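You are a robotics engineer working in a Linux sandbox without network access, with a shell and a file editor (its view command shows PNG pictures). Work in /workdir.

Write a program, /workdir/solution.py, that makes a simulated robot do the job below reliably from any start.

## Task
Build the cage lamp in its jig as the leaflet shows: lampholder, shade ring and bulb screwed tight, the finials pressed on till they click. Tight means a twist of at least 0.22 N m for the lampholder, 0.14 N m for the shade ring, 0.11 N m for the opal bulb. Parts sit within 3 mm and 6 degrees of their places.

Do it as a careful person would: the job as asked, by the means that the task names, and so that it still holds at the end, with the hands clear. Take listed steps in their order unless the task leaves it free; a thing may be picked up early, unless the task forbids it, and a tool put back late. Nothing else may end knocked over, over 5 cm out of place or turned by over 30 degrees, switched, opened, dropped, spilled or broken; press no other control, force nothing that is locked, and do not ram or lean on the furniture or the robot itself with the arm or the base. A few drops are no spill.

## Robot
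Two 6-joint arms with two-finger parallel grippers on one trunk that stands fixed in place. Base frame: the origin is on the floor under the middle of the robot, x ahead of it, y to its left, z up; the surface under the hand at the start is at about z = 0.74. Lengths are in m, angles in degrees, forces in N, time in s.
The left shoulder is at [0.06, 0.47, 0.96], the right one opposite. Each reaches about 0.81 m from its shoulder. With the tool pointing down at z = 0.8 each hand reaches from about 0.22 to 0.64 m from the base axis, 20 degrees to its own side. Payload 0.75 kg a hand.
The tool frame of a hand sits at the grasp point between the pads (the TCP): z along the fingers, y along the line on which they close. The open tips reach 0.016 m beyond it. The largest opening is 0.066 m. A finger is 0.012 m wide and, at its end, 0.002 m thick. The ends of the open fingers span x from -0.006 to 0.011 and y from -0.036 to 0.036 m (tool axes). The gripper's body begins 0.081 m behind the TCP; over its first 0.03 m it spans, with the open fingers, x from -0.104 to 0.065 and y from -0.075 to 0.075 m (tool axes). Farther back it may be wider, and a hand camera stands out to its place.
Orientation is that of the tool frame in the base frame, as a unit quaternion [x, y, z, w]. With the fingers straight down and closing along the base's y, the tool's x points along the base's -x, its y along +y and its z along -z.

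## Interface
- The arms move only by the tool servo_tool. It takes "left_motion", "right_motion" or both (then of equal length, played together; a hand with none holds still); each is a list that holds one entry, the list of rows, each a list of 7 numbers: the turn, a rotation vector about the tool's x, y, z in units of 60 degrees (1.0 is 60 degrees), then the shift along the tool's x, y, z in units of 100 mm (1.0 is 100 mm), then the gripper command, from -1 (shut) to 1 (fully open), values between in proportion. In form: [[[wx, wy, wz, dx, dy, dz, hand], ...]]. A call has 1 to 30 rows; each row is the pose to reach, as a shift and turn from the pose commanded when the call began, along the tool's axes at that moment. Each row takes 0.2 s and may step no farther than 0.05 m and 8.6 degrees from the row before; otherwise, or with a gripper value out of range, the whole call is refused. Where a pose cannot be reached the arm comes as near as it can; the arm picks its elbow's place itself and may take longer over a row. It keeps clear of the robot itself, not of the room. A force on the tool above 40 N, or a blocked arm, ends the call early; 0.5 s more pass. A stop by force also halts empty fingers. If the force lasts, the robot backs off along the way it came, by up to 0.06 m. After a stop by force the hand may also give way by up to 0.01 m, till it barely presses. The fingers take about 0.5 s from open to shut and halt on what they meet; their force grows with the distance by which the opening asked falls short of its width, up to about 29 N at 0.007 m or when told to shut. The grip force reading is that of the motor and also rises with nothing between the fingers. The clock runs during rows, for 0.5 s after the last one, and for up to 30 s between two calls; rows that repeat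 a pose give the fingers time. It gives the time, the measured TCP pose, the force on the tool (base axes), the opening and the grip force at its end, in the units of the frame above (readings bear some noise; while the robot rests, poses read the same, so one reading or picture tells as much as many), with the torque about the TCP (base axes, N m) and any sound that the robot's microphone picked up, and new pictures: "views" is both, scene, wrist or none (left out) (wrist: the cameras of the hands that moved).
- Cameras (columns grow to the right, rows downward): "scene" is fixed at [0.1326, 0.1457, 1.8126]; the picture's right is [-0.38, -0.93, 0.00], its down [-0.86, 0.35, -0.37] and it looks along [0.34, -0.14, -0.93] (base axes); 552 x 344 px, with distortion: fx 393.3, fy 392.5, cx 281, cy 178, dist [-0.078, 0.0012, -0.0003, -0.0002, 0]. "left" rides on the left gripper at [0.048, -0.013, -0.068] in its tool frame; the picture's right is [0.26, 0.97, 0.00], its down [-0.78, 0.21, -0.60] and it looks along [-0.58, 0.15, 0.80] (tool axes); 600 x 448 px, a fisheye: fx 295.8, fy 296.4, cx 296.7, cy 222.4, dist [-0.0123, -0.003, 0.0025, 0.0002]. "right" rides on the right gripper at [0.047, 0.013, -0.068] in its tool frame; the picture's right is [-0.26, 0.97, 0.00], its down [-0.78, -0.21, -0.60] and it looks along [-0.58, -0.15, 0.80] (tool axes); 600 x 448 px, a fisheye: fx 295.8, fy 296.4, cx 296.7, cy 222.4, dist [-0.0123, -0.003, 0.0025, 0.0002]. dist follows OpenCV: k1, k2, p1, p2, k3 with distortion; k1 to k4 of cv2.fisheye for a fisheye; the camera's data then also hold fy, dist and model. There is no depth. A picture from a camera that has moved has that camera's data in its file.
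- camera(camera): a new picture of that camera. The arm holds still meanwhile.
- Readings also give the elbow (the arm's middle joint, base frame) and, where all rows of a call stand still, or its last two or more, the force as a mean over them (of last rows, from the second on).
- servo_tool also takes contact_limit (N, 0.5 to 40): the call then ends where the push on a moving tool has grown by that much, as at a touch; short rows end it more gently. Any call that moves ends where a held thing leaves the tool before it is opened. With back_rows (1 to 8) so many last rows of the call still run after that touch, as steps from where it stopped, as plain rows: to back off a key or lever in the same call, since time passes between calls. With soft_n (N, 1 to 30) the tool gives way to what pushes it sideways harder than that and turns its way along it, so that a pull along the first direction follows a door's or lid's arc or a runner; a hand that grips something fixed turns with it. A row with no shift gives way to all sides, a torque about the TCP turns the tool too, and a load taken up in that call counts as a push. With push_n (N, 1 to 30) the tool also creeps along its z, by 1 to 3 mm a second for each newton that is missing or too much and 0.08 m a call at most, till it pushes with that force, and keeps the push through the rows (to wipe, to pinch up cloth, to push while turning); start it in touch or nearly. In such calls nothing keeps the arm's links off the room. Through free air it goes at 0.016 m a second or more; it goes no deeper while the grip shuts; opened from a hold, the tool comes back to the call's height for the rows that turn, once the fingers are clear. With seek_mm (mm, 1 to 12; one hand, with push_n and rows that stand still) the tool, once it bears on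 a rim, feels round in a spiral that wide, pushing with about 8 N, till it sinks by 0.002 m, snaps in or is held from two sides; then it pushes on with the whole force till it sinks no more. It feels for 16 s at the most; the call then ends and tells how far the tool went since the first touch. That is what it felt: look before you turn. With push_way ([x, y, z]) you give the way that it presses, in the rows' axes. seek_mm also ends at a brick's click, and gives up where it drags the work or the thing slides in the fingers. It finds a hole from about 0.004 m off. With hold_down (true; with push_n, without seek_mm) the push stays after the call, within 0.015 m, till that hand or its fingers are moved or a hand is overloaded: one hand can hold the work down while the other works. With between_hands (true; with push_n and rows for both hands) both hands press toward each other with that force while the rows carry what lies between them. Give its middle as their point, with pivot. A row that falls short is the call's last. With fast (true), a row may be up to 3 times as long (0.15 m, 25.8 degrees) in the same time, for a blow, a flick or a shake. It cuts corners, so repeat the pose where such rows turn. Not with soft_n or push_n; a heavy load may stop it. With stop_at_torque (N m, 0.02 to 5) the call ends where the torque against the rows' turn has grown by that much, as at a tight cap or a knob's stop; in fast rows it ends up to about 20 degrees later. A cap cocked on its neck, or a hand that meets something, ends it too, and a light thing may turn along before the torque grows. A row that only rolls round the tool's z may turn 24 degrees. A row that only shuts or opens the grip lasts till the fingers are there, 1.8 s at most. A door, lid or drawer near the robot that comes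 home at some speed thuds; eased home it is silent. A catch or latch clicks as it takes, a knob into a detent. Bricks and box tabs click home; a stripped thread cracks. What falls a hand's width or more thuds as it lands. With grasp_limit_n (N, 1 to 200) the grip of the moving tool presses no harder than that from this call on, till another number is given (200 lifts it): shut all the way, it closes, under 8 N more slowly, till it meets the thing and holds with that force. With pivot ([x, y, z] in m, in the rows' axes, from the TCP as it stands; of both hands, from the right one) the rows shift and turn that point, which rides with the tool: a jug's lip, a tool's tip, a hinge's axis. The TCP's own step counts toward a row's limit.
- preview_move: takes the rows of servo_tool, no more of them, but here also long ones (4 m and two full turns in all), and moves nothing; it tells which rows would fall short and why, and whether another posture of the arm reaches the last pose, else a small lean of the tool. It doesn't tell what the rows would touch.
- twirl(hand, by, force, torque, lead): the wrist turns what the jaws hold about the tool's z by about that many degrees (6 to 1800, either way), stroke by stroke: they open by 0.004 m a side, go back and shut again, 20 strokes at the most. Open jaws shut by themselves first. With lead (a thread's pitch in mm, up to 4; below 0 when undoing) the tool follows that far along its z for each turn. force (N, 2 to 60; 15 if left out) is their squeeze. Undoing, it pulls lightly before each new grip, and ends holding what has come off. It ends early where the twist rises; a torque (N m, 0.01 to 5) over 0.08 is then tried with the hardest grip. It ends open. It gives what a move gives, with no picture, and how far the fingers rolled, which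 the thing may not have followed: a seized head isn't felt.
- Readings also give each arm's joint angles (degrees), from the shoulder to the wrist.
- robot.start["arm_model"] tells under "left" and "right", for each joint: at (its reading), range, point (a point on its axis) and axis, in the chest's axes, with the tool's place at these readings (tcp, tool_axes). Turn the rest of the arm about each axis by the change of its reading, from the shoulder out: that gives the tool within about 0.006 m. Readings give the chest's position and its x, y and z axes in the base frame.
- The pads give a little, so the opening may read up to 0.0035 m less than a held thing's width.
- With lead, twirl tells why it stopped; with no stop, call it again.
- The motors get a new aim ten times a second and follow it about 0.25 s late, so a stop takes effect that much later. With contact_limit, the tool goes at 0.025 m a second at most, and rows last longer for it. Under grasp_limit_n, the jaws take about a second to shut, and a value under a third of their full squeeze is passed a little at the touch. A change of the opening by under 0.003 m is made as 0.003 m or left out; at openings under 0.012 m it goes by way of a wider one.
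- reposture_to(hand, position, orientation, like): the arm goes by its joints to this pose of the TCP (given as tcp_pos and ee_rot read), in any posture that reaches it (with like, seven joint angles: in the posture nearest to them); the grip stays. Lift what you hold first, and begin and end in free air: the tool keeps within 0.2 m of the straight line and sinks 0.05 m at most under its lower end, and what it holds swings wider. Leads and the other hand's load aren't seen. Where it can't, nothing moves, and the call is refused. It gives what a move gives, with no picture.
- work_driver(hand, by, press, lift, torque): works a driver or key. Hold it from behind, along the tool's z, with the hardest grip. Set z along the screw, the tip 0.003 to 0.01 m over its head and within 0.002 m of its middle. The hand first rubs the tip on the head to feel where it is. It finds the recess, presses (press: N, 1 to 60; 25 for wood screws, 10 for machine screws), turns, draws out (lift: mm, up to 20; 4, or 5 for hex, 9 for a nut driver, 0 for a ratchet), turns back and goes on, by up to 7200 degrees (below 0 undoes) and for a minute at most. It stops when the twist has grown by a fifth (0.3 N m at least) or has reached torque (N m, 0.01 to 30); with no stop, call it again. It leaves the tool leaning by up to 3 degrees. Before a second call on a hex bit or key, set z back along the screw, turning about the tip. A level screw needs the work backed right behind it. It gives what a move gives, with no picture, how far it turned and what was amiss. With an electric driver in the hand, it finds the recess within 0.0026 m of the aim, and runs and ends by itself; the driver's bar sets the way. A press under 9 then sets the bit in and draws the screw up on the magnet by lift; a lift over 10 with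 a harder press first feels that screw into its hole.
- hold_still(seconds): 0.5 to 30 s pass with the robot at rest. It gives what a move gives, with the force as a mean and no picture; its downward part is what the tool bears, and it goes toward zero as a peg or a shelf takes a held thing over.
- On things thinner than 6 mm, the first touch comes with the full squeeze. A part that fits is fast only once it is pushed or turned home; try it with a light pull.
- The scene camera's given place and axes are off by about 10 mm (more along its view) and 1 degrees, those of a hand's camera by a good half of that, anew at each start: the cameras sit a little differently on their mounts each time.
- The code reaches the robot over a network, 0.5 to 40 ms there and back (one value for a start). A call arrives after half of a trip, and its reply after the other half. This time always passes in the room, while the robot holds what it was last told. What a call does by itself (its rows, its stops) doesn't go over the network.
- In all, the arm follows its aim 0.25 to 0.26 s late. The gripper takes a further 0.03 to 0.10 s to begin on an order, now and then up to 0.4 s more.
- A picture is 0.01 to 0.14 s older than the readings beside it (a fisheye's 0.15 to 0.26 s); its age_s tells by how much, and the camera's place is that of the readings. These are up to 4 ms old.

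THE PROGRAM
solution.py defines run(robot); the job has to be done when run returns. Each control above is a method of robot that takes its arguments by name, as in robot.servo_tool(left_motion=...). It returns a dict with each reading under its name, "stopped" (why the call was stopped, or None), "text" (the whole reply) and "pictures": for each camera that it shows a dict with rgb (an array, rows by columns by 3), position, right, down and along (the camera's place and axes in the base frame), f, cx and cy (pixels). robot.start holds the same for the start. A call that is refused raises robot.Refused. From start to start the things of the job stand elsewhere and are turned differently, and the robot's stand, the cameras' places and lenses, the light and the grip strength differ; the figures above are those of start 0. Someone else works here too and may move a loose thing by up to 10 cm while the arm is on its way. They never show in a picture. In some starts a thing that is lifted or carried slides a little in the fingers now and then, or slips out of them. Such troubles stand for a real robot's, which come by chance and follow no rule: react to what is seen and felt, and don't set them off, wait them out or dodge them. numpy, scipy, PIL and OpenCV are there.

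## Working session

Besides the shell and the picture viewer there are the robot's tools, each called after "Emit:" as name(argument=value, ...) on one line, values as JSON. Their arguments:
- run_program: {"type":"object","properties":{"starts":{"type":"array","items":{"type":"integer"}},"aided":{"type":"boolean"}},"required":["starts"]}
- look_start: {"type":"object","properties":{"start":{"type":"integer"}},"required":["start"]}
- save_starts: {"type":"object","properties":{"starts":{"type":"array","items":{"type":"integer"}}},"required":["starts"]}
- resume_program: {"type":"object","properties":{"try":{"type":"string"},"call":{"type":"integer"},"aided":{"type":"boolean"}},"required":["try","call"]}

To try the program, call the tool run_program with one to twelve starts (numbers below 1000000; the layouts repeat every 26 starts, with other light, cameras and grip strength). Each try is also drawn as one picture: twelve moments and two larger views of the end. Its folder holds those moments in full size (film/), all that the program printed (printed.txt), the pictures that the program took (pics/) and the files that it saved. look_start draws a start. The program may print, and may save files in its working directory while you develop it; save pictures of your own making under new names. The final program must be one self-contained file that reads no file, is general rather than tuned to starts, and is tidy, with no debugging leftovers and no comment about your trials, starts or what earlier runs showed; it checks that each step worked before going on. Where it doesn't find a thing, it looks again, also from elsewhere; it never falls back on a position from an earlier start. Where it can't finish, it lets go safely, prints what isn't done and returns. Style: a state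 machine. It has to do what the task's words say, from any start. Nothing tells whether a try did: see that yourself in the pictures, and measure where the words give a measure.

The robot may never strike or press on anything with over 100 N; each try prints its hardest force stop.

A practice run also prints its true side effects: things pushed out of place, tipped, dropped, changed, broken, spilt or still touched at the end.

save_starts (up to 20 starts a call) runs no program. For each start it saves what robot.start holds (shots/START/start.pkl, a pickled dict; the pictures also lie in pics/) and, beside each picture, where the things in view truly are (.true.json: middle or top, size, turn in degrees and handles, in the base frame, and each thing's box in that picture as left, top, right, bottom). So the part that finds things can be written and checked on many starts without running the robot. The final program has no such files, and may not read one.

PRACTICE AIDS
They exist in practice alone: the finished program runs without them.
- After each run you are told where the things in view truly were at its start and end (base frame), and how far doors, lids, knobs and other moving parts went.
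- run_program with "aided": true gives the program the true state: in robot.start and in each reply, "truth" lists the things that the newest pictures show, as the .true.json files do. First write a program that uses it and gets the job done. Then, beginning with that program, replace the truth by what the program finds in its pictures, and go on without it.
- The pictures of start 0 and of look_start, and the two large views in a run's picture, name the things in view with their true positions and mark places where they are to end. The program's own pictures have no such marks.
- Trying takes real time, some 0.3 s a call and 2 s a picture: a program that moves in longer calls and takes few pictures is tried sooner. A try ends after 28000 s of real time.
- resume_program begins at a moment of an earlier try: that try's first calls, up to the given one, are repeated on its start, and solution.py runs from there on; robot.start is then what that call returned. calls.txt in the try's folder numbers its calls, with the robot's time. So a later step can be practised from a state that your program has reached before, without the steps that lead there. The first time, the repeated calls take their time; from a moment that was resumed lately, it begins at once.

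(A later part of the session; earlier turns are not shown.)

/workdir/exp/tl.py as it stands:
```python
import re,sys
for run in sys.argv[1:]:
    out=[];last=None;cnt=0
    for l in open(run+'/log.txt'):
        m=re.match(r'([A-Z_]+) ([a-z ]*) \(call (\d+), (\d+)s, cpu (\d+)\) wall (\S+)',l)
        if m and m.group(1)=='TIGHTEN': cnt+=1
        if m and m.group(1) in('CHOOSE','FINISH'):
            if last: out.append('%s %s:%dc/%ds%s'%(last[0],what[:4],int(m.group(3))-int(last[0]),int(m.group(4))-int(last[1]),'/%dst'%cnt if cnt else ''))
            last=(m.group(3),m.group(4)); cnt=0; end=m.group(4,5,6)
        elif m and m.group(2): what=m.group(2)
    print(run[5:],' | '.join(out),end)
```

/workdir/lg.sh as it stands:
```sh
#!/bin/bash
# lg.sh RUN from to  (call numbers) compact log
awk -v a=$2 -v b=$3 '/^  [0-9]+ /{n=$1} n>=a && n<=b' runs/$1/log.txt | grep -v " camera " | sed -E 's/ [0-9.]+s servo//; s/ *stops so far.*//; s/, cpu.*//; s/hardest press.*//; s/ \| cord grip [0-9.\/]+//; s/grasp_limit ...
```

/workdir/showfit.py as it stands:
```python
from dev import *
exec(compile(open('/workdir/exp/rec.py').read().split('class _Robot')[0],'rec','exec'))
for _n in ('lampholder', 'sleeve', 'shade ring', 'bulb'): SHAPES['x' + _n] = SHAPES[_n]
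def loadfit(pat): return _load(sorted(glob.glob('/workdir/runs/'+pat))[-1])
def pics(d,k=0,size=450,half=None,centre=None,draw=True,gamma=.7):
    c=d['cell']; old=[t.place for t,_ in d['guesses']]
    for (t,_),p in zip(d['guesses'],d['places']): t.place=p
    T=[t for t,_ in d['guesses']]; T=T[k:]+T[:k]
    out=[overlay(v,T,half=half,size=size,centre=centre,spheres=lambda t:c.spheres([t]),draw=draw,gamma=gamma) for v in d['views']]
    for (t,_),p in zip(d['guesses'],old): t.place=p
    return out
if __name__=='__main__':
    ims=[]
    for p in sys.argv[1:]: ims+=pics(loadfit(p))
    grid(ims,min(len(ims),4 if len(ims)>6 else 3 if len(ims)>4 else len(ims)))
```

```bash
cd /workdir; export OMP_NUM_THREADS=1; python exp/tl.py runs/023_* | cut -c1-600; for r in runs/023_*; do echo $r; python exp/tw.py $r | cut -c1-300; done; ls runs/023_start105 runs/023_start105/film; cat exp/tw.py
```

```text
023_start105 35 cord:21c/66s | 56 coll:19c/42s | 75 hub:18c/31s | 93 hub:26c/62s | 119 lamp:90c/213s/13st | 209 slee:16c/35s | 225 shad:77c/202s/10st | 302 bulb:62c/179s/9st | 364 rib:19c/41s | 383 rib:20c/36s | 403 rib:228c/446s | 631 rib:31c/62s | 662 rib:26c/76s | 688 rib:33c/76s | 721 hoop:6c/11s | 727 hoop:30c/73s | 757 fini:22c/39s | 779 fini:19c/42s | 798 fini:21c/43s | 819 fini:11c/40s | 830 fini:23c/51s | 853 fini:25c/46s | 878 fini:24c/54s | 902 fini:0c/0s ('2048', '165', '13:49:54')
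023_start111 45 cord:14c/31s | 59 coll:19c/40s | 78 hub:25c/53s | 103 lamp:87c/198s/10st | 190 slee:15c/38s | 205 shad:13c/25s | 218 shad:60c/151s/8st | 278 bulb:58c/185s/8st | 336 rib:50c/102s | 386 rib:37c/68s | 423 rib:37c/88s | 460 rib:30c/61s | 490 rib:44c/91s | 534 rib:35c/73s | 569 hoop:20c/35s | 589 fini:22c/49s | 611 fini:21c/49s | 632 fini:27c/54s | 659 fini:43c/84s | 702 fini:25c/58s | 727 fini:11c/29s | 738 fini:20c/43s | 758 fini:0c/0s ('1737', '135', '13:37:02')
023_start114 35 cord:18c/70s | 53 coll:20c/45s | 73 hub:19c/36s | 92 lamp:73c/167s/9st | 165 slee:25c/73s | 190 shad:60c/165s/7st | 250 bulb:155c/233s/7st | 405 rib:14c/33s | 419 rib:23c/48s | 442 rib:33c/90s | 475 rib:25c/57s | 500 rib:32c/66s | 532 rib:26c/54s | 558 rib:37c/76s | 595 hoop:22c/45s | 617 fini:25c/51s | 642 fini:23c/53s | 665 fini:25c/57s | 690 fini:24c/61s | 714 fini:22c/43s | 736 fini:22c/47s | 758 fini:0c/0s ('1651', '177', '13:34:21')
023_start123 35 cord:19c/68s | 54 coll:16c/28s | 70 hub:18c/33s | 88 lamp:97c/230s/15st | 185 slee:21c/56s | 206 shad:89c/201s/14st | 295 bulb:70c/179s/12st | 365 rib:24c/65s | 389 rib:33c/60s | 422 rib:89c/196s | 511 rib:33c/68s | 544 rib:30c/71s | 574 rib:29c/61s | 603 hoop:63c/110s | 666 fini:29c/52s | 695 fini:11c/41s | 706 fini:51c/108s | 757 fini:22c/47s | 779 fini:11c/39s | 790 fini:21c/47s | 811 fini:23c/42s | 834 fini:52c/109s | 886 fini:0c/0s ('1993', '181', '13:47:56')
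runs/023_start105
== runs/023_start105
runs/023_start111
== runs/023_start111
runs/023_start114
== runs/023_start114
runs/023_start123
== runs/023_start123
runs/023_start105:
calls.txt
ck
film
film.png
fit
learn.pkl
log.txt
pics
printed.txt
solution.py
survey36.pkl

runs/023_start105/film:
00_0s.png
01_56s.png
02_129s.png
03_212s.png
04_342s.png
05_476s.png
06_739s.png
07_960s.png
08_1185s.png
09_1461s.png
10_1710s.png
11_2061s.png
import re,sys
for run in sys.argv[1:]:
    part=None; rows=[]
    print('==',run)
    L=open(f'runs/{run}/log.txt').read().splitlines()
    for l in L:
        m=re.match(r'([A-Z_]+) ([a-z ]*) \(call (\d+)',l)
        if m:
            st,p=m.group(1),m.group(2)
            if st=='TIGHTEN': rows.append([p,m.group(3),[]])
            cur=st; continue
        m=re.match(r'  (\d+) [\d.]+s (\w+) ([lr])(\d*) (.*?)hold\[(.*?)\]\[(.*?)\] w([\d.]+) F\[(.*?)\] T\[(.*?)\](.*)',l)
        if m and cur=='TIGHTEN' and m.group(2)=='servo':
            tz=float(m.group(10).split()[2]); 
            if 'stop_at' in m.group(5): rows[-1][2].append(('S' if 'stopped' in m.group(11) else 'f')+'%.2f'%tz)
            elif m.group(4)=='1' and 'grasp_limit' not in m.group(5): rows[-1][2].append('%.2f'%tz)
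    last=None; out=''
    for p,n,r in rows:
        if p!=last: out+='\n'+p+': '; last=p
        out+= (r[0][1:]+' ') if len(r)==1 and r[0][0]=='f' else '\n   @%s [%s] '%(n,' '.join(r)[:150])
    print(out[:2500])Traceback (most recent call last):
  File "/workdir/exp/tw.py", line 5, in <module>
    L=open(f'runs/{run}/log.txt').read().splitlines()
      ~~~~^^^^^^^^^^^^^^^^^^^^^^^
FileNotFoundError: [Errno 2] No such file or directory: 'runs/runs/023_start105/log.txt'
Traceback (most recent call last):
  File "/workdir/exp/tw.py", line 5, in <module>
    L=open(f'runs/{run}/log.txt').read().splitlines()
      ~~~~^^^^^^^^^^^^^^^^^^^^^^^
FileNotFoundError: [Errno 2] No such file or directory: 'runs/runs/023_start111/log.txt'
Traceback (most recent call last):
  File "/workdir/exp/tw.py", line 5, in <module>
    L=open(f'runs/{run}/log.txt').read().splitlines()
      ~~~~^^^^^^^^^^^^^^^^^^^^^^^
FileNotFoundError: [Errno 2] No such file or directory: 'runs/runs/023_start114/log.txt'
Traceback (most recent call last):
  File "/workdir/exp/tw.py", line 5, in <module>
    L=open(f'runs/{run}/log.txt').read().splitlines()
      ~~~~^^^^^^^^^^^^^^^^^^^^^^^
FileNotFoundError: [Errno 2] No such file or directory: 'runs/runs/023_start123/log.txt'
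```

View /workdir/runs/023_start105/film.png

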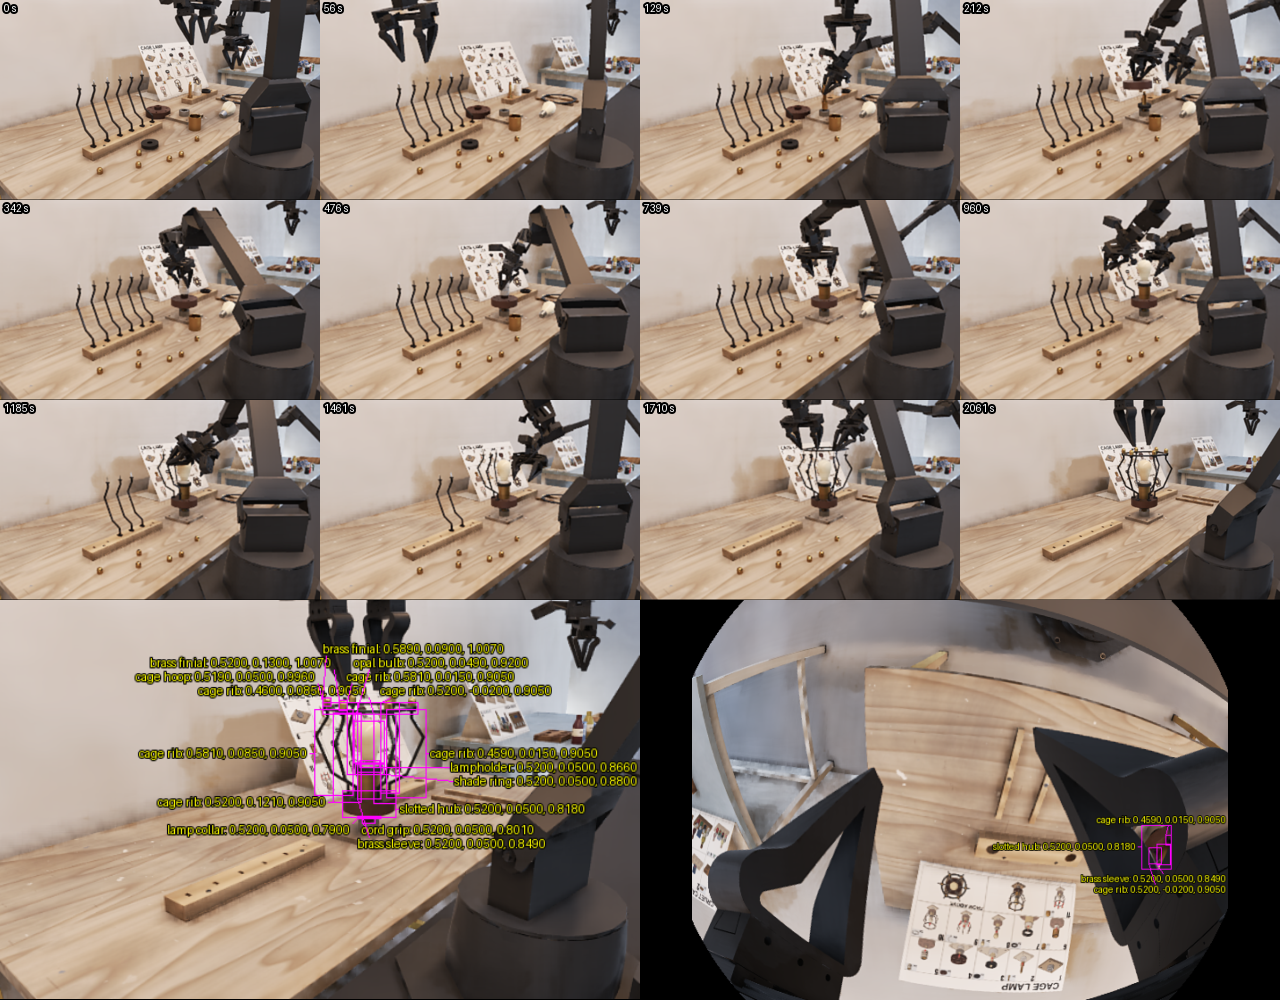

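```bash
cd /workdir; python exp/tw.py 023_start105 023_start111 023_start114 023_start123 | cut -c1-260; cat cl.sh
```

```text
== 023_start105

lampholder: 
   @140 [] 
   @144 [] 
   @148 [] 
   @152 [] 
   @156 [] 
   @160 [] 
   @164 [] 
   @168 [] 
   @172 [] 
   @176 [] 
   @180 [] 
   @184 [] 
   @189 [] 
shade ring: 
   @254 [] 
   @258 [] 
   @262 [] 
   @266 [] 
   @270 [] 
   @274 [] 
   @278 [] 
   @282 [] 
   @286 [] 
   @290 [] 
bulb: 
   @324 [] 
   @328 [] 
   @332 [] 
   @336 [] 
   @340 [] 
   @344 [] 
   @348 [] 
   @352 [] 
   @356 [] 
== 023_start111

lampholder: 0.11 0.11 0.07 0.04 0.09 0.09 0.12 0.07 0.12 
   @166 [f0.04 S-0.08 0.20 0.31 0.34 0.39 0.42 0.39 0.46 0.46 0.41 0.53 0.55 0.56 0.59 0.63 0.68 0.64 0.75] 
shade ring: 0.05 0.11 0.09 0.08 0.10 0.04 0.06 
   @267 [f0.01 S-0.11 0.10 0.38 0.37 0.45] 
bulb: 0.14 0.06 0.12 0.11 0.10 0.11 
   @324 [f0.01 f0.12] 
   @329 [S0.08 0.47] 
== 023_start114

lampholder: 0.02 0.05 0.04 0.05 0.06 0.08 0.02 0.01 
   @142 [f0.06 S-0.07 0.20 0.38 0.40 0.39 0.39 0.53 0.61 0.61 0.63 0.63 0.69 0.61 0.53 0.58 0.48 0.60] 
shade ring: 0.03 0.08 0.04 0.08 0.02 0.00 
   @240 [f0.39 S-0.04 0.28 0.36 0.51] 
bulb: 0.06 0.01 0.05 0.01 0.05 
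   @292 [S-0.01 0.06 0.02 0.06 0.06 0.06 0.01 0.07 0.04 0.04 0.04 0.04 0.01 0.08 0.03 0.08 0.07 0.06 0.09 0.01 0.02 0.06 0.01 0.05 0.01 0.04 0.06 0.03 0.04 0.0] 
   @394 [0.10 0.23 0.29 0.25 0.22 0.28 0.49] 
== 023_start123

lampholder: 0.16 0.09 0.13 0.11 0.13 0.10 0.13 0.08 0.11 0.06 0.10 0.09 0.10 0.36 
   @172 [S-0.16 0.54 0.57 0.62 0.63 0.72 0.72 0.78] 
shade ring: 0.14 0.11 0.10 0.12 0.07 0.11 0.14 0.12 0.13 0.10 0.13 -0.05 0.42 
   @287 [S-0.11 0.15 0.56] 
bulb: 0.13 0.17 0.11 0.14 0.08 0.04 0.11 0.12 0.09 0.07 0.11 
   @358 [S-0.06 0.50] 
#!/bin/bash
# cl.sh RUN from to [width]: very compact log
./lg.sh $1 $2 $3 400 | sed -E 's/^  FIT [0-9]+_[0-9]+_[a-z]+ /FIT /; s/ \| jig.*drift/ dr/; s/ T\[[^]]*\]( g-?[0-9]+)?//; s/ \(call.*//; s/stopped in row/row/; s/ +/ /g; s/\(the readings.*//; s/\((left|right) hand\)//' | cut -c1-${4:-150} | tr '\n' ' ' | sed -E 's/ +/ /g; s/ (PLAN|SETBACK|ALIGN|FETCH|RECOVER)/\n\1/g'; echo
```

```bash
cd /workdir; awk '/call 403/,/call 631/' runs/023_start105/log.txt | grep -v "^  [0-9]" | cut -c1-190 | head -120
```

```text
VERIFY rib (call 403, 989s, cpu 72) wall 13:09:24
  FIT 0405_33_rib 2 rib 0.85/266 d[0.3 0.2 -0.1][0.4 1.4 0.5] | jig 0.73/136 | cord grip 0.00/0 hub 0.91/130 shade ring 0.76/78 bulb 0.16/136 lampholder 0.41/38 d[0.1 -0.1 0.0][0.1 0.1 0.2] 
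CHOOSE rib (call 403, 989s, cpu 72) wall 13:09:28
  PLAN rib left cost 2.2 lean 55>56
FETCH rib (call 403, 989s, cpu 73) wall 13:09:29
  FIT 0408_34_rib 1 rib 0.80/131 d[1.7 -0.7 0.1][-0.4 -0.7 -0.1] drift [0.2 -0.0 0.5]
GRASP rib (call 407, 998s, cpu 73) wall 13:09:42
BRING rib (call 411, 1003s, cpu 73) wall 13:09:49
ALIGN rib (call 414, 1022s, cpu 75) wall 13:10:25
  FIT 0417_35_rib 2 rib 0.83/199 d[3.2 2.2 -1.8][0.8 -0.9 1.3] | jig 0.70/161 | cord grip 0.00/0 hub 0.90/163 shade ring 0.81/99 bulb 0.26/198 lampholder 0.29/29 d[-0.1 -0.1 0.0][-0.2 0.5 -0
  GAUGED seat[0.2 0.6 31.0][1.0 -0.8 1.4] doubt [-1.22 -0.86]
  FIT 0419_36_rib 3 rib 0.80/306 d[0.8 -0.6 -0.5][0.2 0.2 1.2] | jig 0.64/281 | cord grip 0.00/0 hub 0.91/280 shade ring 0.80/181 bulb 0.25/325 lampholder 0.40/69 d[-0.0 -0.1 0.0][-0.1 0.3 -
  GAUGED seat[-2.1 -1.0 31.5][0.3 0.4 1.4] doubt [-0.73 -0.65]
  FIT 0421_37_rib 4 rib 0.79/352 d[1.8 -0.8 -0.7][0.2 -0.6 0.7] | jig 0.64/483 | cord grip 0.39/5 hub 0.88/400 shade ring 0.82/257 bulb 0.30/453 lampholder 0.43/119 d[-0.0 -0.0 0.0][0.0 0.3 
  GAUGED seat[-2.1 -1.0 31.3][0.2 0.4 1.3] doubt [-0.72 -0.65]
PROBE rib (call 420, 1034s, cpu 77) wall 13:10:57
BACK_OFF rib (call 426, 1043s, cpu 77) wall 13:11:12
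ALIGN rib (call 427, 1044s, cpu 77) wall 13:11:16
  FIT 0430_38_rib 2 rib 0.82/208 d[2.2 0.8 -0.9][0.4 -0.6 0.4] | jig 0.72/175 | cord grip 0.57/5 hub 0.87/160 shade ring 0.80/102 bulb 0.23/181 lampholder 0.43/53 d[0.1 0.0 0.0][-0.1 0.1 0.0
  GAUGED seat[1.8 1.9 29.9][-0.2 0.3 0.1] doubt [-1.57 -0.79]
  FIT 0432_39_rib 3 rib 0.80/294 d[0.3 0.0 -1.1][0.4 0.4 1.5] | jig 0.69/305 | cord grip 0.57/5 hub 0.88/241 shade ring 0.81/177 bulb 0.27/294 lampholder 0.43/92 d[0.1 -0.0 0.0][0.0 0.2 0.1]
  GAUGED seat[0.7 1.2 29.8][-0.5 0.9 1.0] doubt [-0.93 -0.62]
  FIT 0434_40_rib 4 rib 0.80/335 d[1.9 -0.2 -1.1][0.4 -0.6 0.8] | jig 0.68/445 | cord grip 0.59/6 hub 0.90/352 shade ring 0.80/201 bulb 0.32/337 lampholder 0.45/101 d[0.1 -0.0 0.0][0.1 0.1 0
  GAUGED seat[0.7 1.3 29.8][-0.5 0.9 0.7] doubt [-0.88 -0.63]
PROBE rib (call 433, 1058s, cpu 79) wall 13:11:51
BACK_OFF rib (call 436, 1067s, cpu 79) wall 13:12:11
ALIGN rib (call 437, 1069s, cpu 79) wall 13:12:15
  FIT 0440_41_rib 2 rib 0.77/139 d[3.1 0.1 -0.7][0.4 -1.3 0.4] | jig 0.75/142 | cord grip 0.00/0 hub 0.85/127 shade ring 0.84/101 bulb 0.28/203 lampholder 0.38/38 d[-0.2 -0.0 0.0][-0.1 0.1 -
  GAUGED seat[2.3 0.1 29.9][-0.7 -0.6 0.6] doubt [-1.47 -0.78]
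  FIT 0442_42_rib 3 rib 0.78/263 d[0.2 -0.6 -1.0][0.0 0.2 0.8] | jig 0.68/265 | cord grip 0.02/1 hub 0.89/256 shade ring 0.82/184 bulb 0.25/329 lampholder 0.42/77 d[-0.1 -0.1 0.0][-0.1 0.3 0
  GAUGED seat[0.8 -0.6 30.1][-1.1 -0.1 0.2] doubt [-0.83 -0.58]
  FIT 0444_43_rib 4 rib 0.78/341 d[1.0 -0.8 -1.1][0.1 -0.1 0.9] | jig 0.71/391 | cord grip 0.02/1 hub 0.88/367 shade ring 0.83/233 bulb 0.31/422 lampholder 0.44/116 d[0.0 -0.1 0.0][0.1 0.1 0
  GAUGED seat[0.9 -0.5 29.8][-1.2 0.2 0.5] doubt [-0.79 -0.58]
PROBE rib (call 443, 1083s, cpu 81) wall 13:12:50
BACK_OFF rib (call 449, 1091s, cpu 81) wall 13:13:04
ALIGN rib (call 450, 1093s, cpu 81) wall 13:13:08
  FIT 0453_44_rib 2 rib 0.79/194 d[3.5 1.7 -2.4][1.0 -1.3 -0.8] | jig 0.71/122 | cord grip 0.00/0 hub 0.87/165 shade ring 0.77/125 bulb 0.33/216 lampholder 0.54/43 d[-0.1 -0.2 0.0][-0.1 0.4 
  GAUGED seat[1.1 1.5 28.1][0.6 -1.0 -1.0] doubt [-0.88 -0.87]
  FIT 0455_45_rib 3 rib 0.80/246 d[-1.0 1.5 -2.0][1.1 0.4 0.7] | jig 0.73/227 | cord grip 0.00/0 hub 0.89/285 shade ring 0.81/228 bulb 0.28/353 lampholder 0.56/89 d[-0.3 -0.1 0.0][-0.1 0.3 0
  GAUGED seat[0.8 1.2 28.5][0.5 -0.5 -0.5] doubt [0.84 0.85]
  FIT 0457_46_rib 4 rib 0.80/302 d[-0.6 0.4 -1.5][0.9 0.1 0.2] | jig 0.66/391 | cord grip 0.49/7 hub 0.85/419 shade ring 0.79/273 bulb 0.32/441 lampholder 0.52/137 d[-0.2 -0.0 0.0][0.2 0.2 0
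  GAUGED seat[-0.2 0.2 29.4][0.0 0.0 -0.7] doubt [0.74 0.75]
PROBE rib (call 456, 1104s, cpu 82) wall 13:13:38
LOWER rib (call 459, 1114s, cpu 82) wall 13:14:00
  FIT 0462_47_rib 2 rib 0.68/132 d[-3.3 -4.4 1.6][-1.0 1.6 0.3] | jig 0.56/164 | cord grip 0.61/6 hub 0.74/156 shade ring 0.70/71 bulb 0.52/147 lampholder 0.49/50 d[-0.2 -0.1 0.0][0.1 0.3 -0
  GAUGED seat[2.5 -2.9 18.9][-2.5 0.8 1.1] doubt [-1.34 0.27]
BACK_OFF rib (call 460, 1116s, cpu 82) wall 13:14:09
  SETBACK the rib did not go in
RECOVER rib (call 463, 1118s, cpu 82) wall 13:14:14
REPLAN rib (call 463, 1118s, cpu 82) wall 13:14:14
BRING rib (call 463, 1118s, cpu 83) wall 13:14:14
ALIGN rib (call 464, 1119s, cpu 83) wall 13:14:17
  FIT 0467_48_rib 2 rib 0.75/205 d[4.3 5.5 -2.5][1.7 -1.5 -0.1] | jig 0.64/129 | cord grip 0.00/0 hub 0.85/162 shade ring 0.76/94 bulb 0.34/191 lampholder 0.40/40 d[-0.0 -0.1 0.0][-0.2 0.3 0
  GAUGED seat[3.7 4.0 31.5][1.8 -1.3 -0.1] doubt [0.87 1.05]
  FIT 0469_49_rib 3 rib 0.77/244 d[1.0 4.2 -1.2][1.5 -0.0 0.9] | jig 0.68/257 | cord grip 0.00/0 hub 0.90/268 shade ring 0.78/175 bulb 0.30/320 lampholder 0.49/85 d[-0.0 -0.2 0.0][-0.2 0.3 -
  GAUGED seat[3.4 3.9 31.7][1.6 -0.8 0.3] doubt [0.80 0.96]
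  FIT 0471_50_rib 4 rib 0.76/249 d[0.6 3.6 -1.6][1.5 -0.2 0.8] | jig 0.69/404 | cord grip 0.50/5 hub 0.88/346 shade ring 0.81/255 bulb 0.27/425 lampholder 0.49/126 d[-0.0 -0.1 0.0][-0.1 0.2 
  GAUGED seat[3.0 2.9 31.7][1.2 -0.5 0.2] doubt [0.79 0.83]
PROBE rib (call 470, 1135s, cpu 84) wall 13:14:53
LOWER rib (call 474, 1140s, cpu 84) wall 13:15:04
  FIT 0477_51_rib 2 rib 0.71/89 d[0.2 0.5 0.5][0.4 0.5 1.1] | jig 0.72/146 | cord grip 0.46/4 hub 0.83/94 shade ring 0.79/103 bulb 0.28/166 lampholder 0.58/49 d[-0.1 0.0 0.0][-0.2 0.4 0.4] d
  GAUGED seat[5.0 -2.2 18.8][-1.5 -0.1 0.5] doubt [-2.08 -0.50]
BACK_OFF rib (call 475, 1142s, cpu 85) wall 13:15:13
ALIGN rib (call 478, 1144s, cpu 85) wall 13:15:17
  FIT 0481_52_rib 2 rib 0.77/137 d[2.8 3.3 -0.2][1.1 -1.0 1.1] | jig 0.69/134 | cord grip 0.00/0 hub 0.90/159 shade ring 0.79/98 bulb 0.28/195 lampholder 0.43/48 d[-0.3 -0.1 0.0][0.0 0.3 -0.
  GAUGED seat[7.3 1.2 32.9][-1.4 -0.7 2.2] doubt [-1.40 -0.80]
  FIT 0483_53_rib 3 rib 0.77/196 d[1.8 3.0 -0.7][1.1 -0.4 1.1] | jig 0.68/263 | cord grip 0.03/1 hub 0.93/284 shade ring 0.82/174 bulb 0.29/326 lampholder 0.49/84 d[-0.2 -0.1 0.0][0.0 0.1 0.
  GAUGED seat[6.4 0.7 33.0][-1.5 -0.1 2.0] doubt [-1.24 -0.77]
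  FIT 0485_54_rib 4 rib 0.77/249 d[2.7 3.2 -1.1][1.2 -0.4 1.6] | jig 0.68/287 | cord grip 0.00/0 hub 0.91/400 shade ring 0.80/231 bulb 0.32/400 lampholder 0.43/124 d[0.0 0.0 0.0][0.2 0.1 0.1
  GAUGED seat[6.6 0.8 32.8][-1.5 0.2 2.5] doubt [-1.16 -0.77]
PROBE rib (call 484, 1156s, cpu 86) wall 13:15:47
BACK_OFF rib (call 487, 1165s, cpu 86) wall 13:16:07
ALIGN rib (call 488, 1167s, cpu 86) wall 13:16:11
  FIT 0491_55_rib 2 rib 0.79/225 d[3.9 4.7 -1.1][1.7 -1.6 0.1] | jig 0.70/133 | cord grip 0.00/0 hub 0.86/156 shade ring 0.77/105 bulb 0.30/204 lampholder 0.42/39 d[-0.2 -0.1 0.0][-0.1 0.3 0
  GAUGED seat[-0.3 2.6 30.3][0.1 -0.9 -0.8] doubt [-0.94 -0.91]
  FIT 0493_56_rib 3 rib 0.80/267 d[1.3 4.7 -1.7][1.7 0.0 1.5] | jig 0.69/197 | cord grip 0.00/0 hub 0.88/283 shade ring 0.86/206 bulb 0.29/333 lampholder 0.47/87 d[-0.1 -0.2 0.0][-0.0 0.1 -0
  GAUGED seat[-0.6 2.5 30.5][-0.2 -0.2 -0.1] doubt [0.88 0.90]
PROBE rib (call 492, 1176s, cpu 87) wall 13:16:35
BACK_OFF rib (call 498, 1185s, cpu 87) wall 13:16:50
ALIGN rib (call 499, 1186s, cpu 87) wall 13:16:54
  FIT 0502_57_rib 2 rib 0.66/87 d[1.3 3.2 -4.0][1.2 -0.2 0.8] | jig 0.71/85 | cord grip 0.00/0 hub 0.86/160 shade ring 0.72/35 bulb 0.53/110 lampholder 0.20/13 d[-0.1 -0.1 0.0][-0.2 0.3 -0.1
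  GAUGED seat[-1.2 -4.5 30.3][-1.2 0.1 0.2] doubt [1.00 1.01]
  FIT 0504_58_rib 3 rib 0.72/131 d[1.1 1.2 -2.4][1.1 -0.2 0.7] | jig 0.71/175 | cord grip 0.01/1 hub 0.87/279 shade ring 0.76/95 bulb 0.42/231 lampholder 0.43/54 d[-0.1 -0.2 0.0][-0.0 0.2 0.
  GAUGED seat[-1.2 -4.7 30.0][-1.3 0.3 0.1] doubt [0.95 1.00]
PROBE rib (call 503, 1197s, cpu 89) wall 13:17:19
LOWER rib (call 506, 1206s, cpu 89) wall 13:17:34
  FIT 0509_59_rib 2 rib 0.71/106 d[-0.8 -0.4 1.9][0.9 0.4 0.3] | jig 0.66/90 | cord grip 0.00/0 hub 0.81/147 shade ring 0.68/88 bulb 0.37/184 lampholder 0.52/56 d[-0.2 -0.1 0.0][-0.0 0.3 0.2
  GAUGED seat[3.3 -0.3 18.5][-0.7 0.1 -0.1] doubt [-2.20 0.03]
BACK_OFF rib (call 507, 1208s, cpu 89) wall 13:17:43
  SETBACK the rib did not go in
RECOVER rib (call 510, 1210s, cpu 89) wall 13:17:47
REPLAN rib (call 510, 1210s, cpu 89) wall 13:17:47
BRING rib (call 510, 1210s, cpu 89) wall 13:17:47
ALIGN rib (call 511, 1211s, cpu 89) wall 13:17:50
  FIT 0514_60_rib 2 rib 0.76/156 d[4.2 3.4 -1.3][1.1 -1.4 0.6] | jig 0.71/122 | cord grip 0.00/0 hub 0.84/147 shade ring 0.76/112 bulb 0.33/206 lampholder 0.45/45 d[-0.2 -0.1 0.0][-0.2 0.4 -
  GAUGED seat[2.5 3.6 32.0][1.3 -1.3 1.0] doubt [0.93 0.96]
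  FIT 0516_61_rib 3 rib 0.73/214 d[2.4 3.5 -1.6][1.2 -0.5 1.5] | jig 0.71/193 | cord grip 0.00/0 hub 0.87/272 shade ring 0.81/197 bulb 0.28/335 lampholder 0.49/86 d[-0.2 -0.1 0.0][-0.2 0.3 0
  GAUGED seat[2.7 3.7 31.9][1.2 -1.0 1.3] doubt [0.87 0.92]
  FIT 0518_62_rib 4 rib 0.74/269 d[1.9 2.4 -1.0][1.2 -0.4 1.4] | jig 0.67/397 | cord grip 0.49/8 hub 0.84/376 shade ring 0.78/275 bulb 0.32/454 lampholder 0.48/136 d[-0.1 -0.1 0.0][0.1 0.2 0
  GAUGED seat[2.2 3.0 31.9][0.8 -0.6 1.5] doubt [0.74 0.80]
PROBE rib (call 517, 1224s, cpu 91) wall 13:18:21
LOWER rib (call 520, 1228s, cpu 91) wall 13:18:28
  FIT 0523_63_rib 2 rib 0.67/121 d[-1.3 -1.7 0.2][-0.1 1.0 0.2] | jig 0.62/199 | cord grip 0.43/5 hub 0.73/132 shade ring 0.66/110 bulb 0.52/189 lampholder 0.57/55 d[-0.2 -0.1 0.0][0.2 0.4 -
  GAUGED seat[0.0 -2.8 17.4][-1.9 1.0 -0.5] doubt [-1.37 0.06]
  FIT 0526_64_rib 2 rib 0.65/123 d[-5.1 -4.1 2.0][-1.5 2.5 1.7] | jig 0.64/199 | cord grip 0.44/5 hub 0.76/124 shade ring 0.65/109 bulb 0.51/190 lampholder 0.54/58 d[-0.3 -0.1 0.0][0.1 0.4 0
  GAUGED seat[2.5 -2.2 18.1][-2.3 1.3 2.2] doubt [-1.49 0.14]
BACK_OFF rib (call 524, 1232s, cpu 91) wall 13:18:48
ALIGN rib (call 527, 1234s, cpu 91) wall 13:18:53
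  FIT 0530_65_rib 2 rib 0.76/198 d[4.7 2.1 -0.6][0.3 -2.0 -1.4] | jig 0.66/124 | cord grip 0.00/0 hub 0.87/159 shade ring 0.70/69 bulb 0.32/158 lampholder 0.46/39 d[-0.2 -0.1 0.0][0.0 0.6 0.
  GAUGED seat[6.7 3.4 30.9][-0.6 -0.8 0.6] doubt [-0.92 -0.84]
  FIT 0532_66_rib 3 rib 0.76/225 d[-0.8 1.7 -0.6][0.6 0.5 0.5] | jig 0.63/214 | cord grip 0.00/0 hub 0.88/276 shade ring 0.69/141 bulb 0.30/285 lampholder 0.49/82 d[-0.1 -0.1 0.0][0.1 0.4 -0
  GAUGED seat[6.6 3.3 30.6][-0.5 -0.1 1.2] doubt [-0.88 -0.83]
PROBE rib (call 531, 1243s, cpu 92) wall 13:19:14
BACK_OFF rib (call 534, 1251s, cpu 92) wall 13:19:31
ALIGN rib (call 535, 1253s, cpu 92) wall 13:19:35
  FIT 0538_67_rib 2 rib 0.78/187 d[2.4 2.1 0.3][0.8 -1.5 -0.3] | jig 0.75/132 | cord grip 0.00/0 hub 0.88/159 shade ring 0.77/96 bulb 0.32/199 lampholder 0.40/40 d[-0.2 -0.1 0.0][-0.2 0.5 0.
  GAUGED seat[2.8 -1.6 33.0][-0.5 -1.4 -0.3] doubt [-1.06 -0.86]
  FIT 0540_68_rib 3 rib 0.76/204 d[0.1 1.5 -0.3][0.6 -0.1 0.2] | jig 0.69/226 | cord grip 0.00/0 hub 0.88/245 shade ring 0.77/164 bulb 0.35/291 lampholder 0.43/77 d[-0.2 -0.1 0.0][-0.0 0.5 -
  GAUGED seat[1.7 -2.4 33.2][-0.8 -1.1 -0.6] doubt [-0.76 -0.74]
  FIT 0542_69_rib 4 rib 0.78/258 d[0.5 1.7 -1.2][0.7 0.4 1.1] | jig 0.66/378 | cord grip 0.00/0 hub 0.88/348 shade ring 0.78/238 bulb 0.34/433 lampholder 0.50/130 d[-0.2 -0.0 0.0][0.2 0.4 0.
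```

```bash
cd /workdir; export OMP_NUM_THREADS=1; python exp/sf.py 110 'runs/023_start105/fit/0421*' 'runs/023_start105/fit/0518*' >/dev/null; awk '/call 542/,/call 631/' runs/023_start105/log.txt | grep  "GAUGED\|PLAN\|SETBACK\|^PROBE\|^LOWER\|^RELEASE" | sed -E 's/ \(call ([0-9]+).*/ \1/; s/  GAUGED seat//; s/ doubt.*//' | tr '\n' ' ' | cut -c1-2500; cat exp/sf.py | head -30
```

```text
import sys; sys.path.insert(0,'/workdir')
from showfit import *
def dpics(d,half,size=420,drift=True,extra=(),centre=None,k=0):
    c=d['cell']; T=[t for t,_ in d['guesses']]; old=[t.place for t in T]; X=[t for t in c.things if t.name in extra and t not in T]; xo=[t.place for t in X]; out=[]
    for v,dr in zip(d['views'],d['drifts']):
        for t,p in zip(T+X,list(d['places'])+xo): t.place=shifted(p,dr*drift)
        out.append(overlay(v,T[k:]+T[:k]+X,half=half,size=size,centre=centre,spheres=lambda t:c.spheres([t])))
    for t,p in zip(T+X,old+xo): t.place=p
    return out
if __name__=='__main__':
    half=int(sys.argv[1]); ims=[]
    for p in sys.argv[2:]: ims+=dpics(loadfit(p),half)
    grid(ims,3 if len(ims)>4 or len(ims)==3 else 2)Traceback (most recent call last):
  File "/workdir/exp/sf.py", line 12, in <module>
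    for p in sys.argv[2:]: ims+=dpics(loadfit(p),half)
                                      ~~~~~~~^^^
  File "/workdir/showfit.py", line 4, in loadfit
    def loadfit(pat): return _load(sorted(glob.glob('/workdir/runs/'+pat))[-1])
                                   ~~~~~~~~~~~~~~~~~~~~~~~~~~~~~~~~~~~~~~~^^^^
IndexError: list index out of range
```

View /workdir/v/a.png

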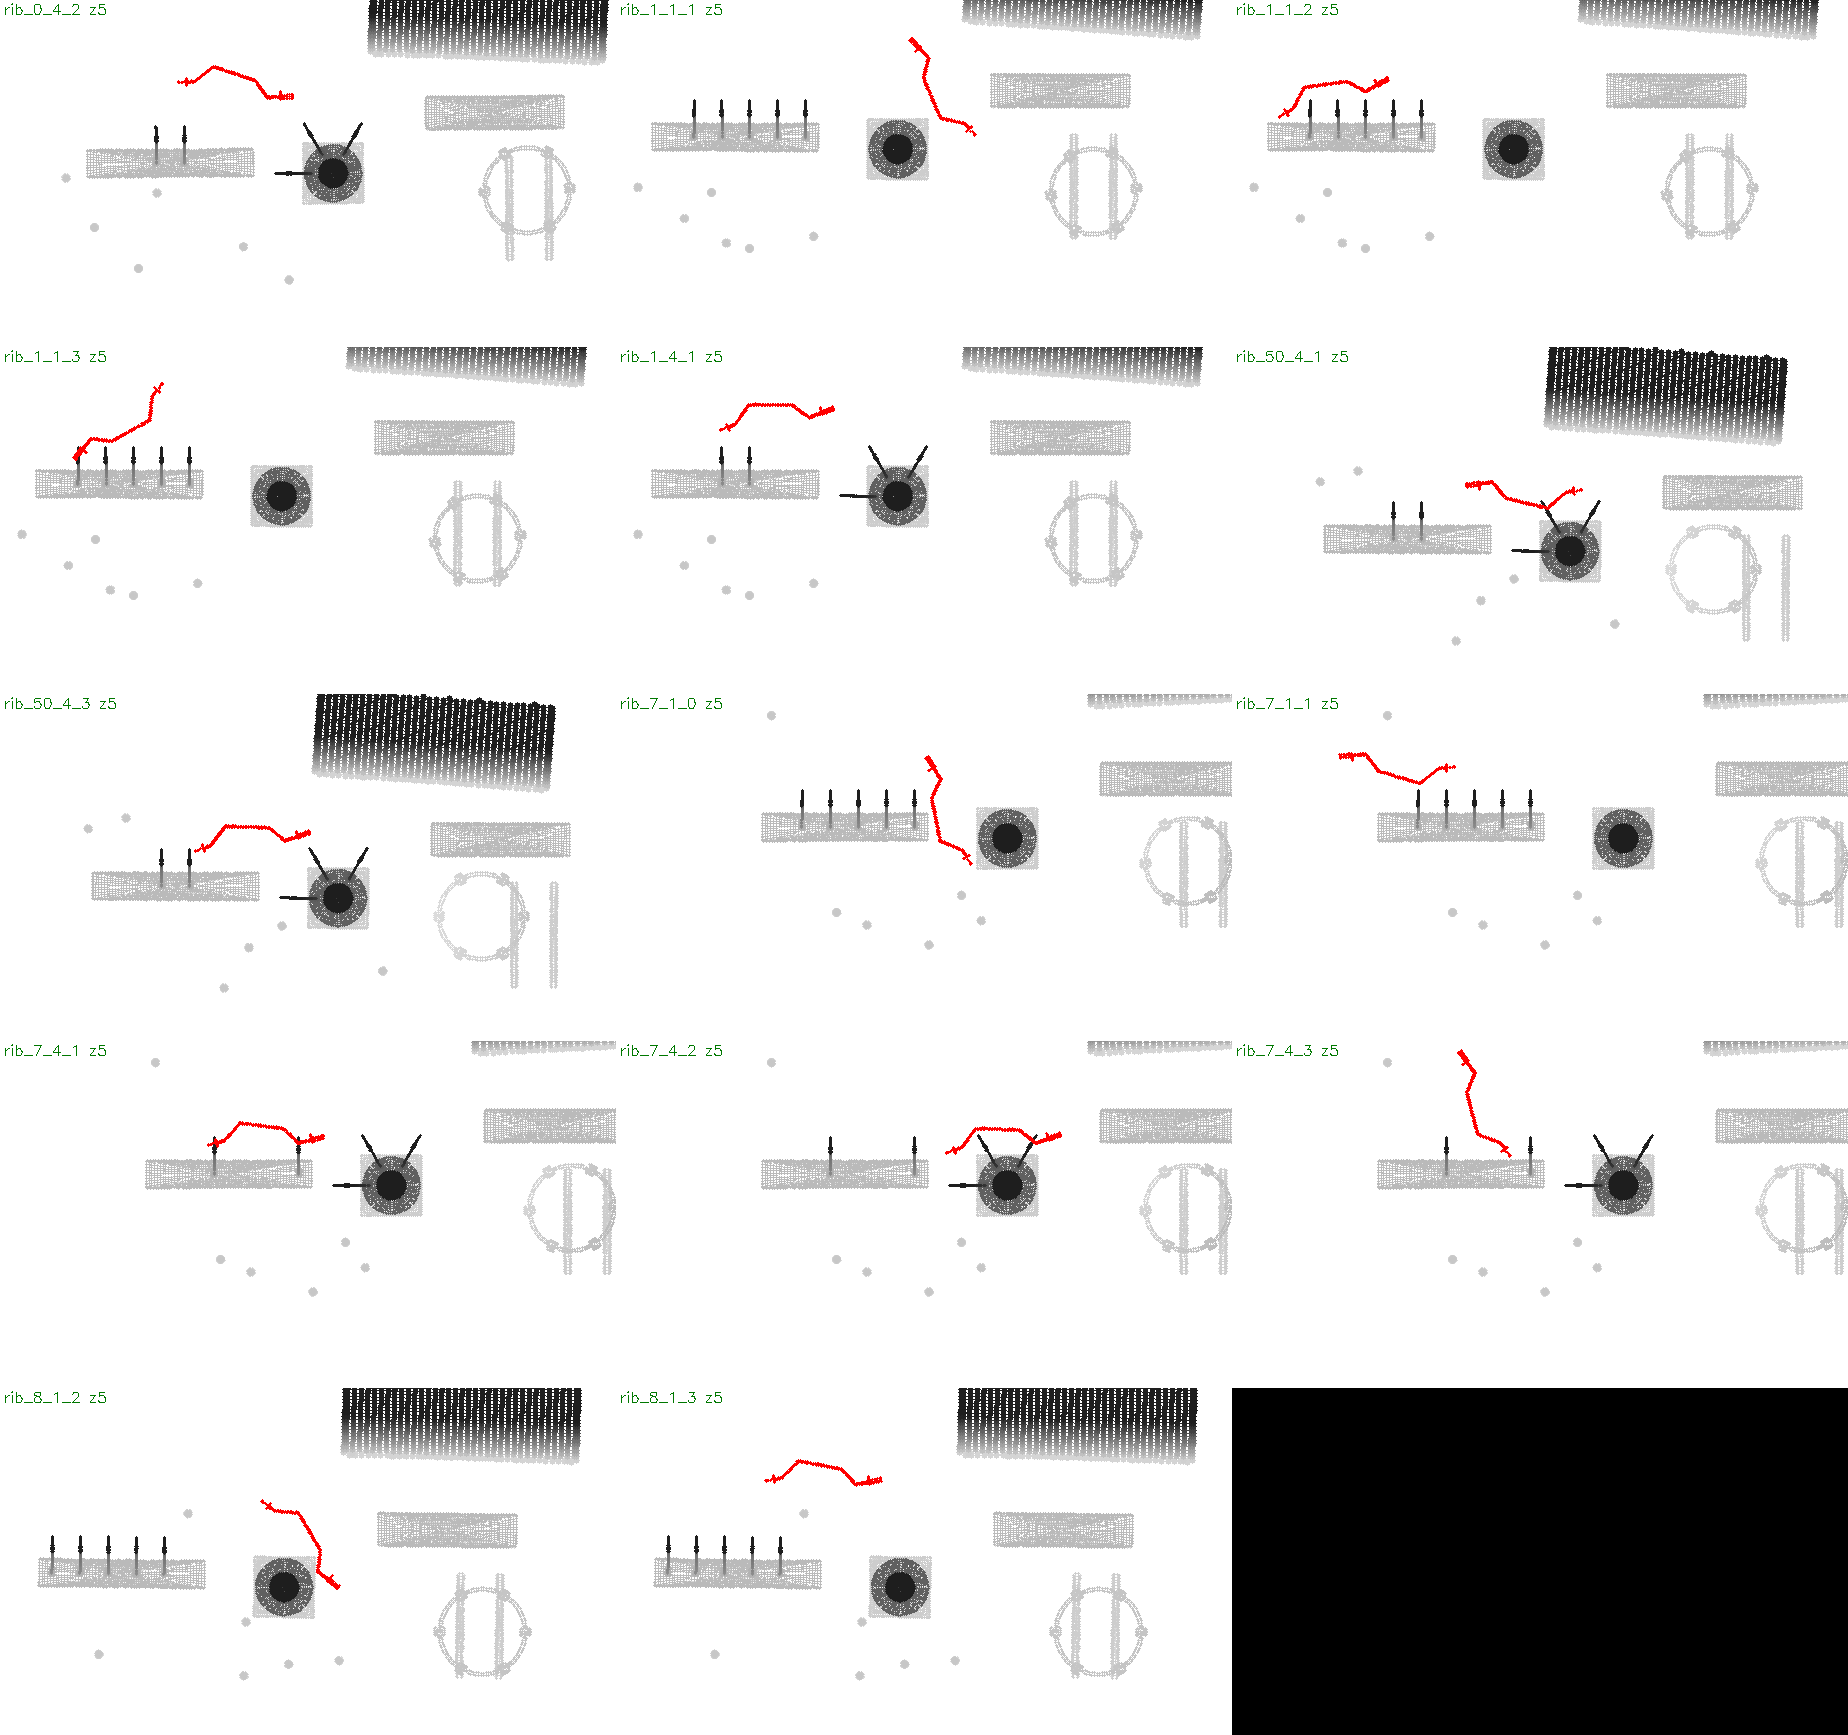

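```bash
cd /workdir; export OMP_NUM_THREADS=1; rm v/a.png; python exp/sf.py 120 '023_start105/fit/0421*' >/dev/null; awk '/call 531,/,/call 631,/' runs/023_start105/log.txt | grep  "GAUGED\|PLAN\|SETBACK\|^PROBE\|^LOWER\|^RELEASE" | sed -E 's/ \(call ([0-9]+).*/ \1/; s/  GAUGED seat//; s/ doubt.*//; s/ rib//' | tr '\n' ' ' | tail -c 900
```

```text
BE 541 [3.2 -2.8 33.4][-0.3 -1.6 -1.5] [4.6 -2.0 32.8][-0.1 -1.5 -0.2] [4.6 -2.0 32.6][-0.2 -1.2 0.6] PROBE 551   SETBACK the did not go in REPLAN 555 [-3.8 -2.9 35.2][-0.5 1.1 -0.1] [-4.0 -3.1 35.6][-0.6 1.6 -0.0] [-3.5 -2.8 35.0][-0.5 1.5 -0.0] PROBE 562 [0.6 -0.5 30.6][-0.2 -0.8 -0.4] [0.9 -1.3 29.6][-0.6 -0.1 0.5] [0.8 -1.0 30.0][-0.5 0.1 0.6] PROBE 575 LOWER 578 [7.4 -1.3 17.4][-1.5 -0.6 1.6] [4.4 1.0 32.9][-1.1 -0.2 -0.3] [5.0 1.3 32.2][-1.0 0.6 0.7] [5.0 1.2 32.1][-1.2 0.7 0.8] PROBE 588 [5.5 3.0 30.3][-0.1 -1.2 -0.5] [5.1 2.9 30.5][0.0 -0.8 -0.4] PROBE 598   SETBACK the did not go in REPLAN 602 [0.8 1.0 31.9][0.1 -0.4 0.4] [0.8 0.9 31.9][0.0 0.0 0.7] [-0.3 -0.3 32.3][-0.4 0.3 0.7] PROBE 609 LOWER 611 [-0.2 -0.6 17.7][-1.1 2.0 -0.0] [2.4 0.2 17.1][-1.9 1.1 1.8] [9.0 4.7 30.6][-0.6 -1.0 2.2] [8.4 4.2 30.9][-0.9 -0.4 2.3] PROBE 622 LOWER 625 [1.2 1.8 -0.6][0.4 -0.8 0.5] RELEASE 627 
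```

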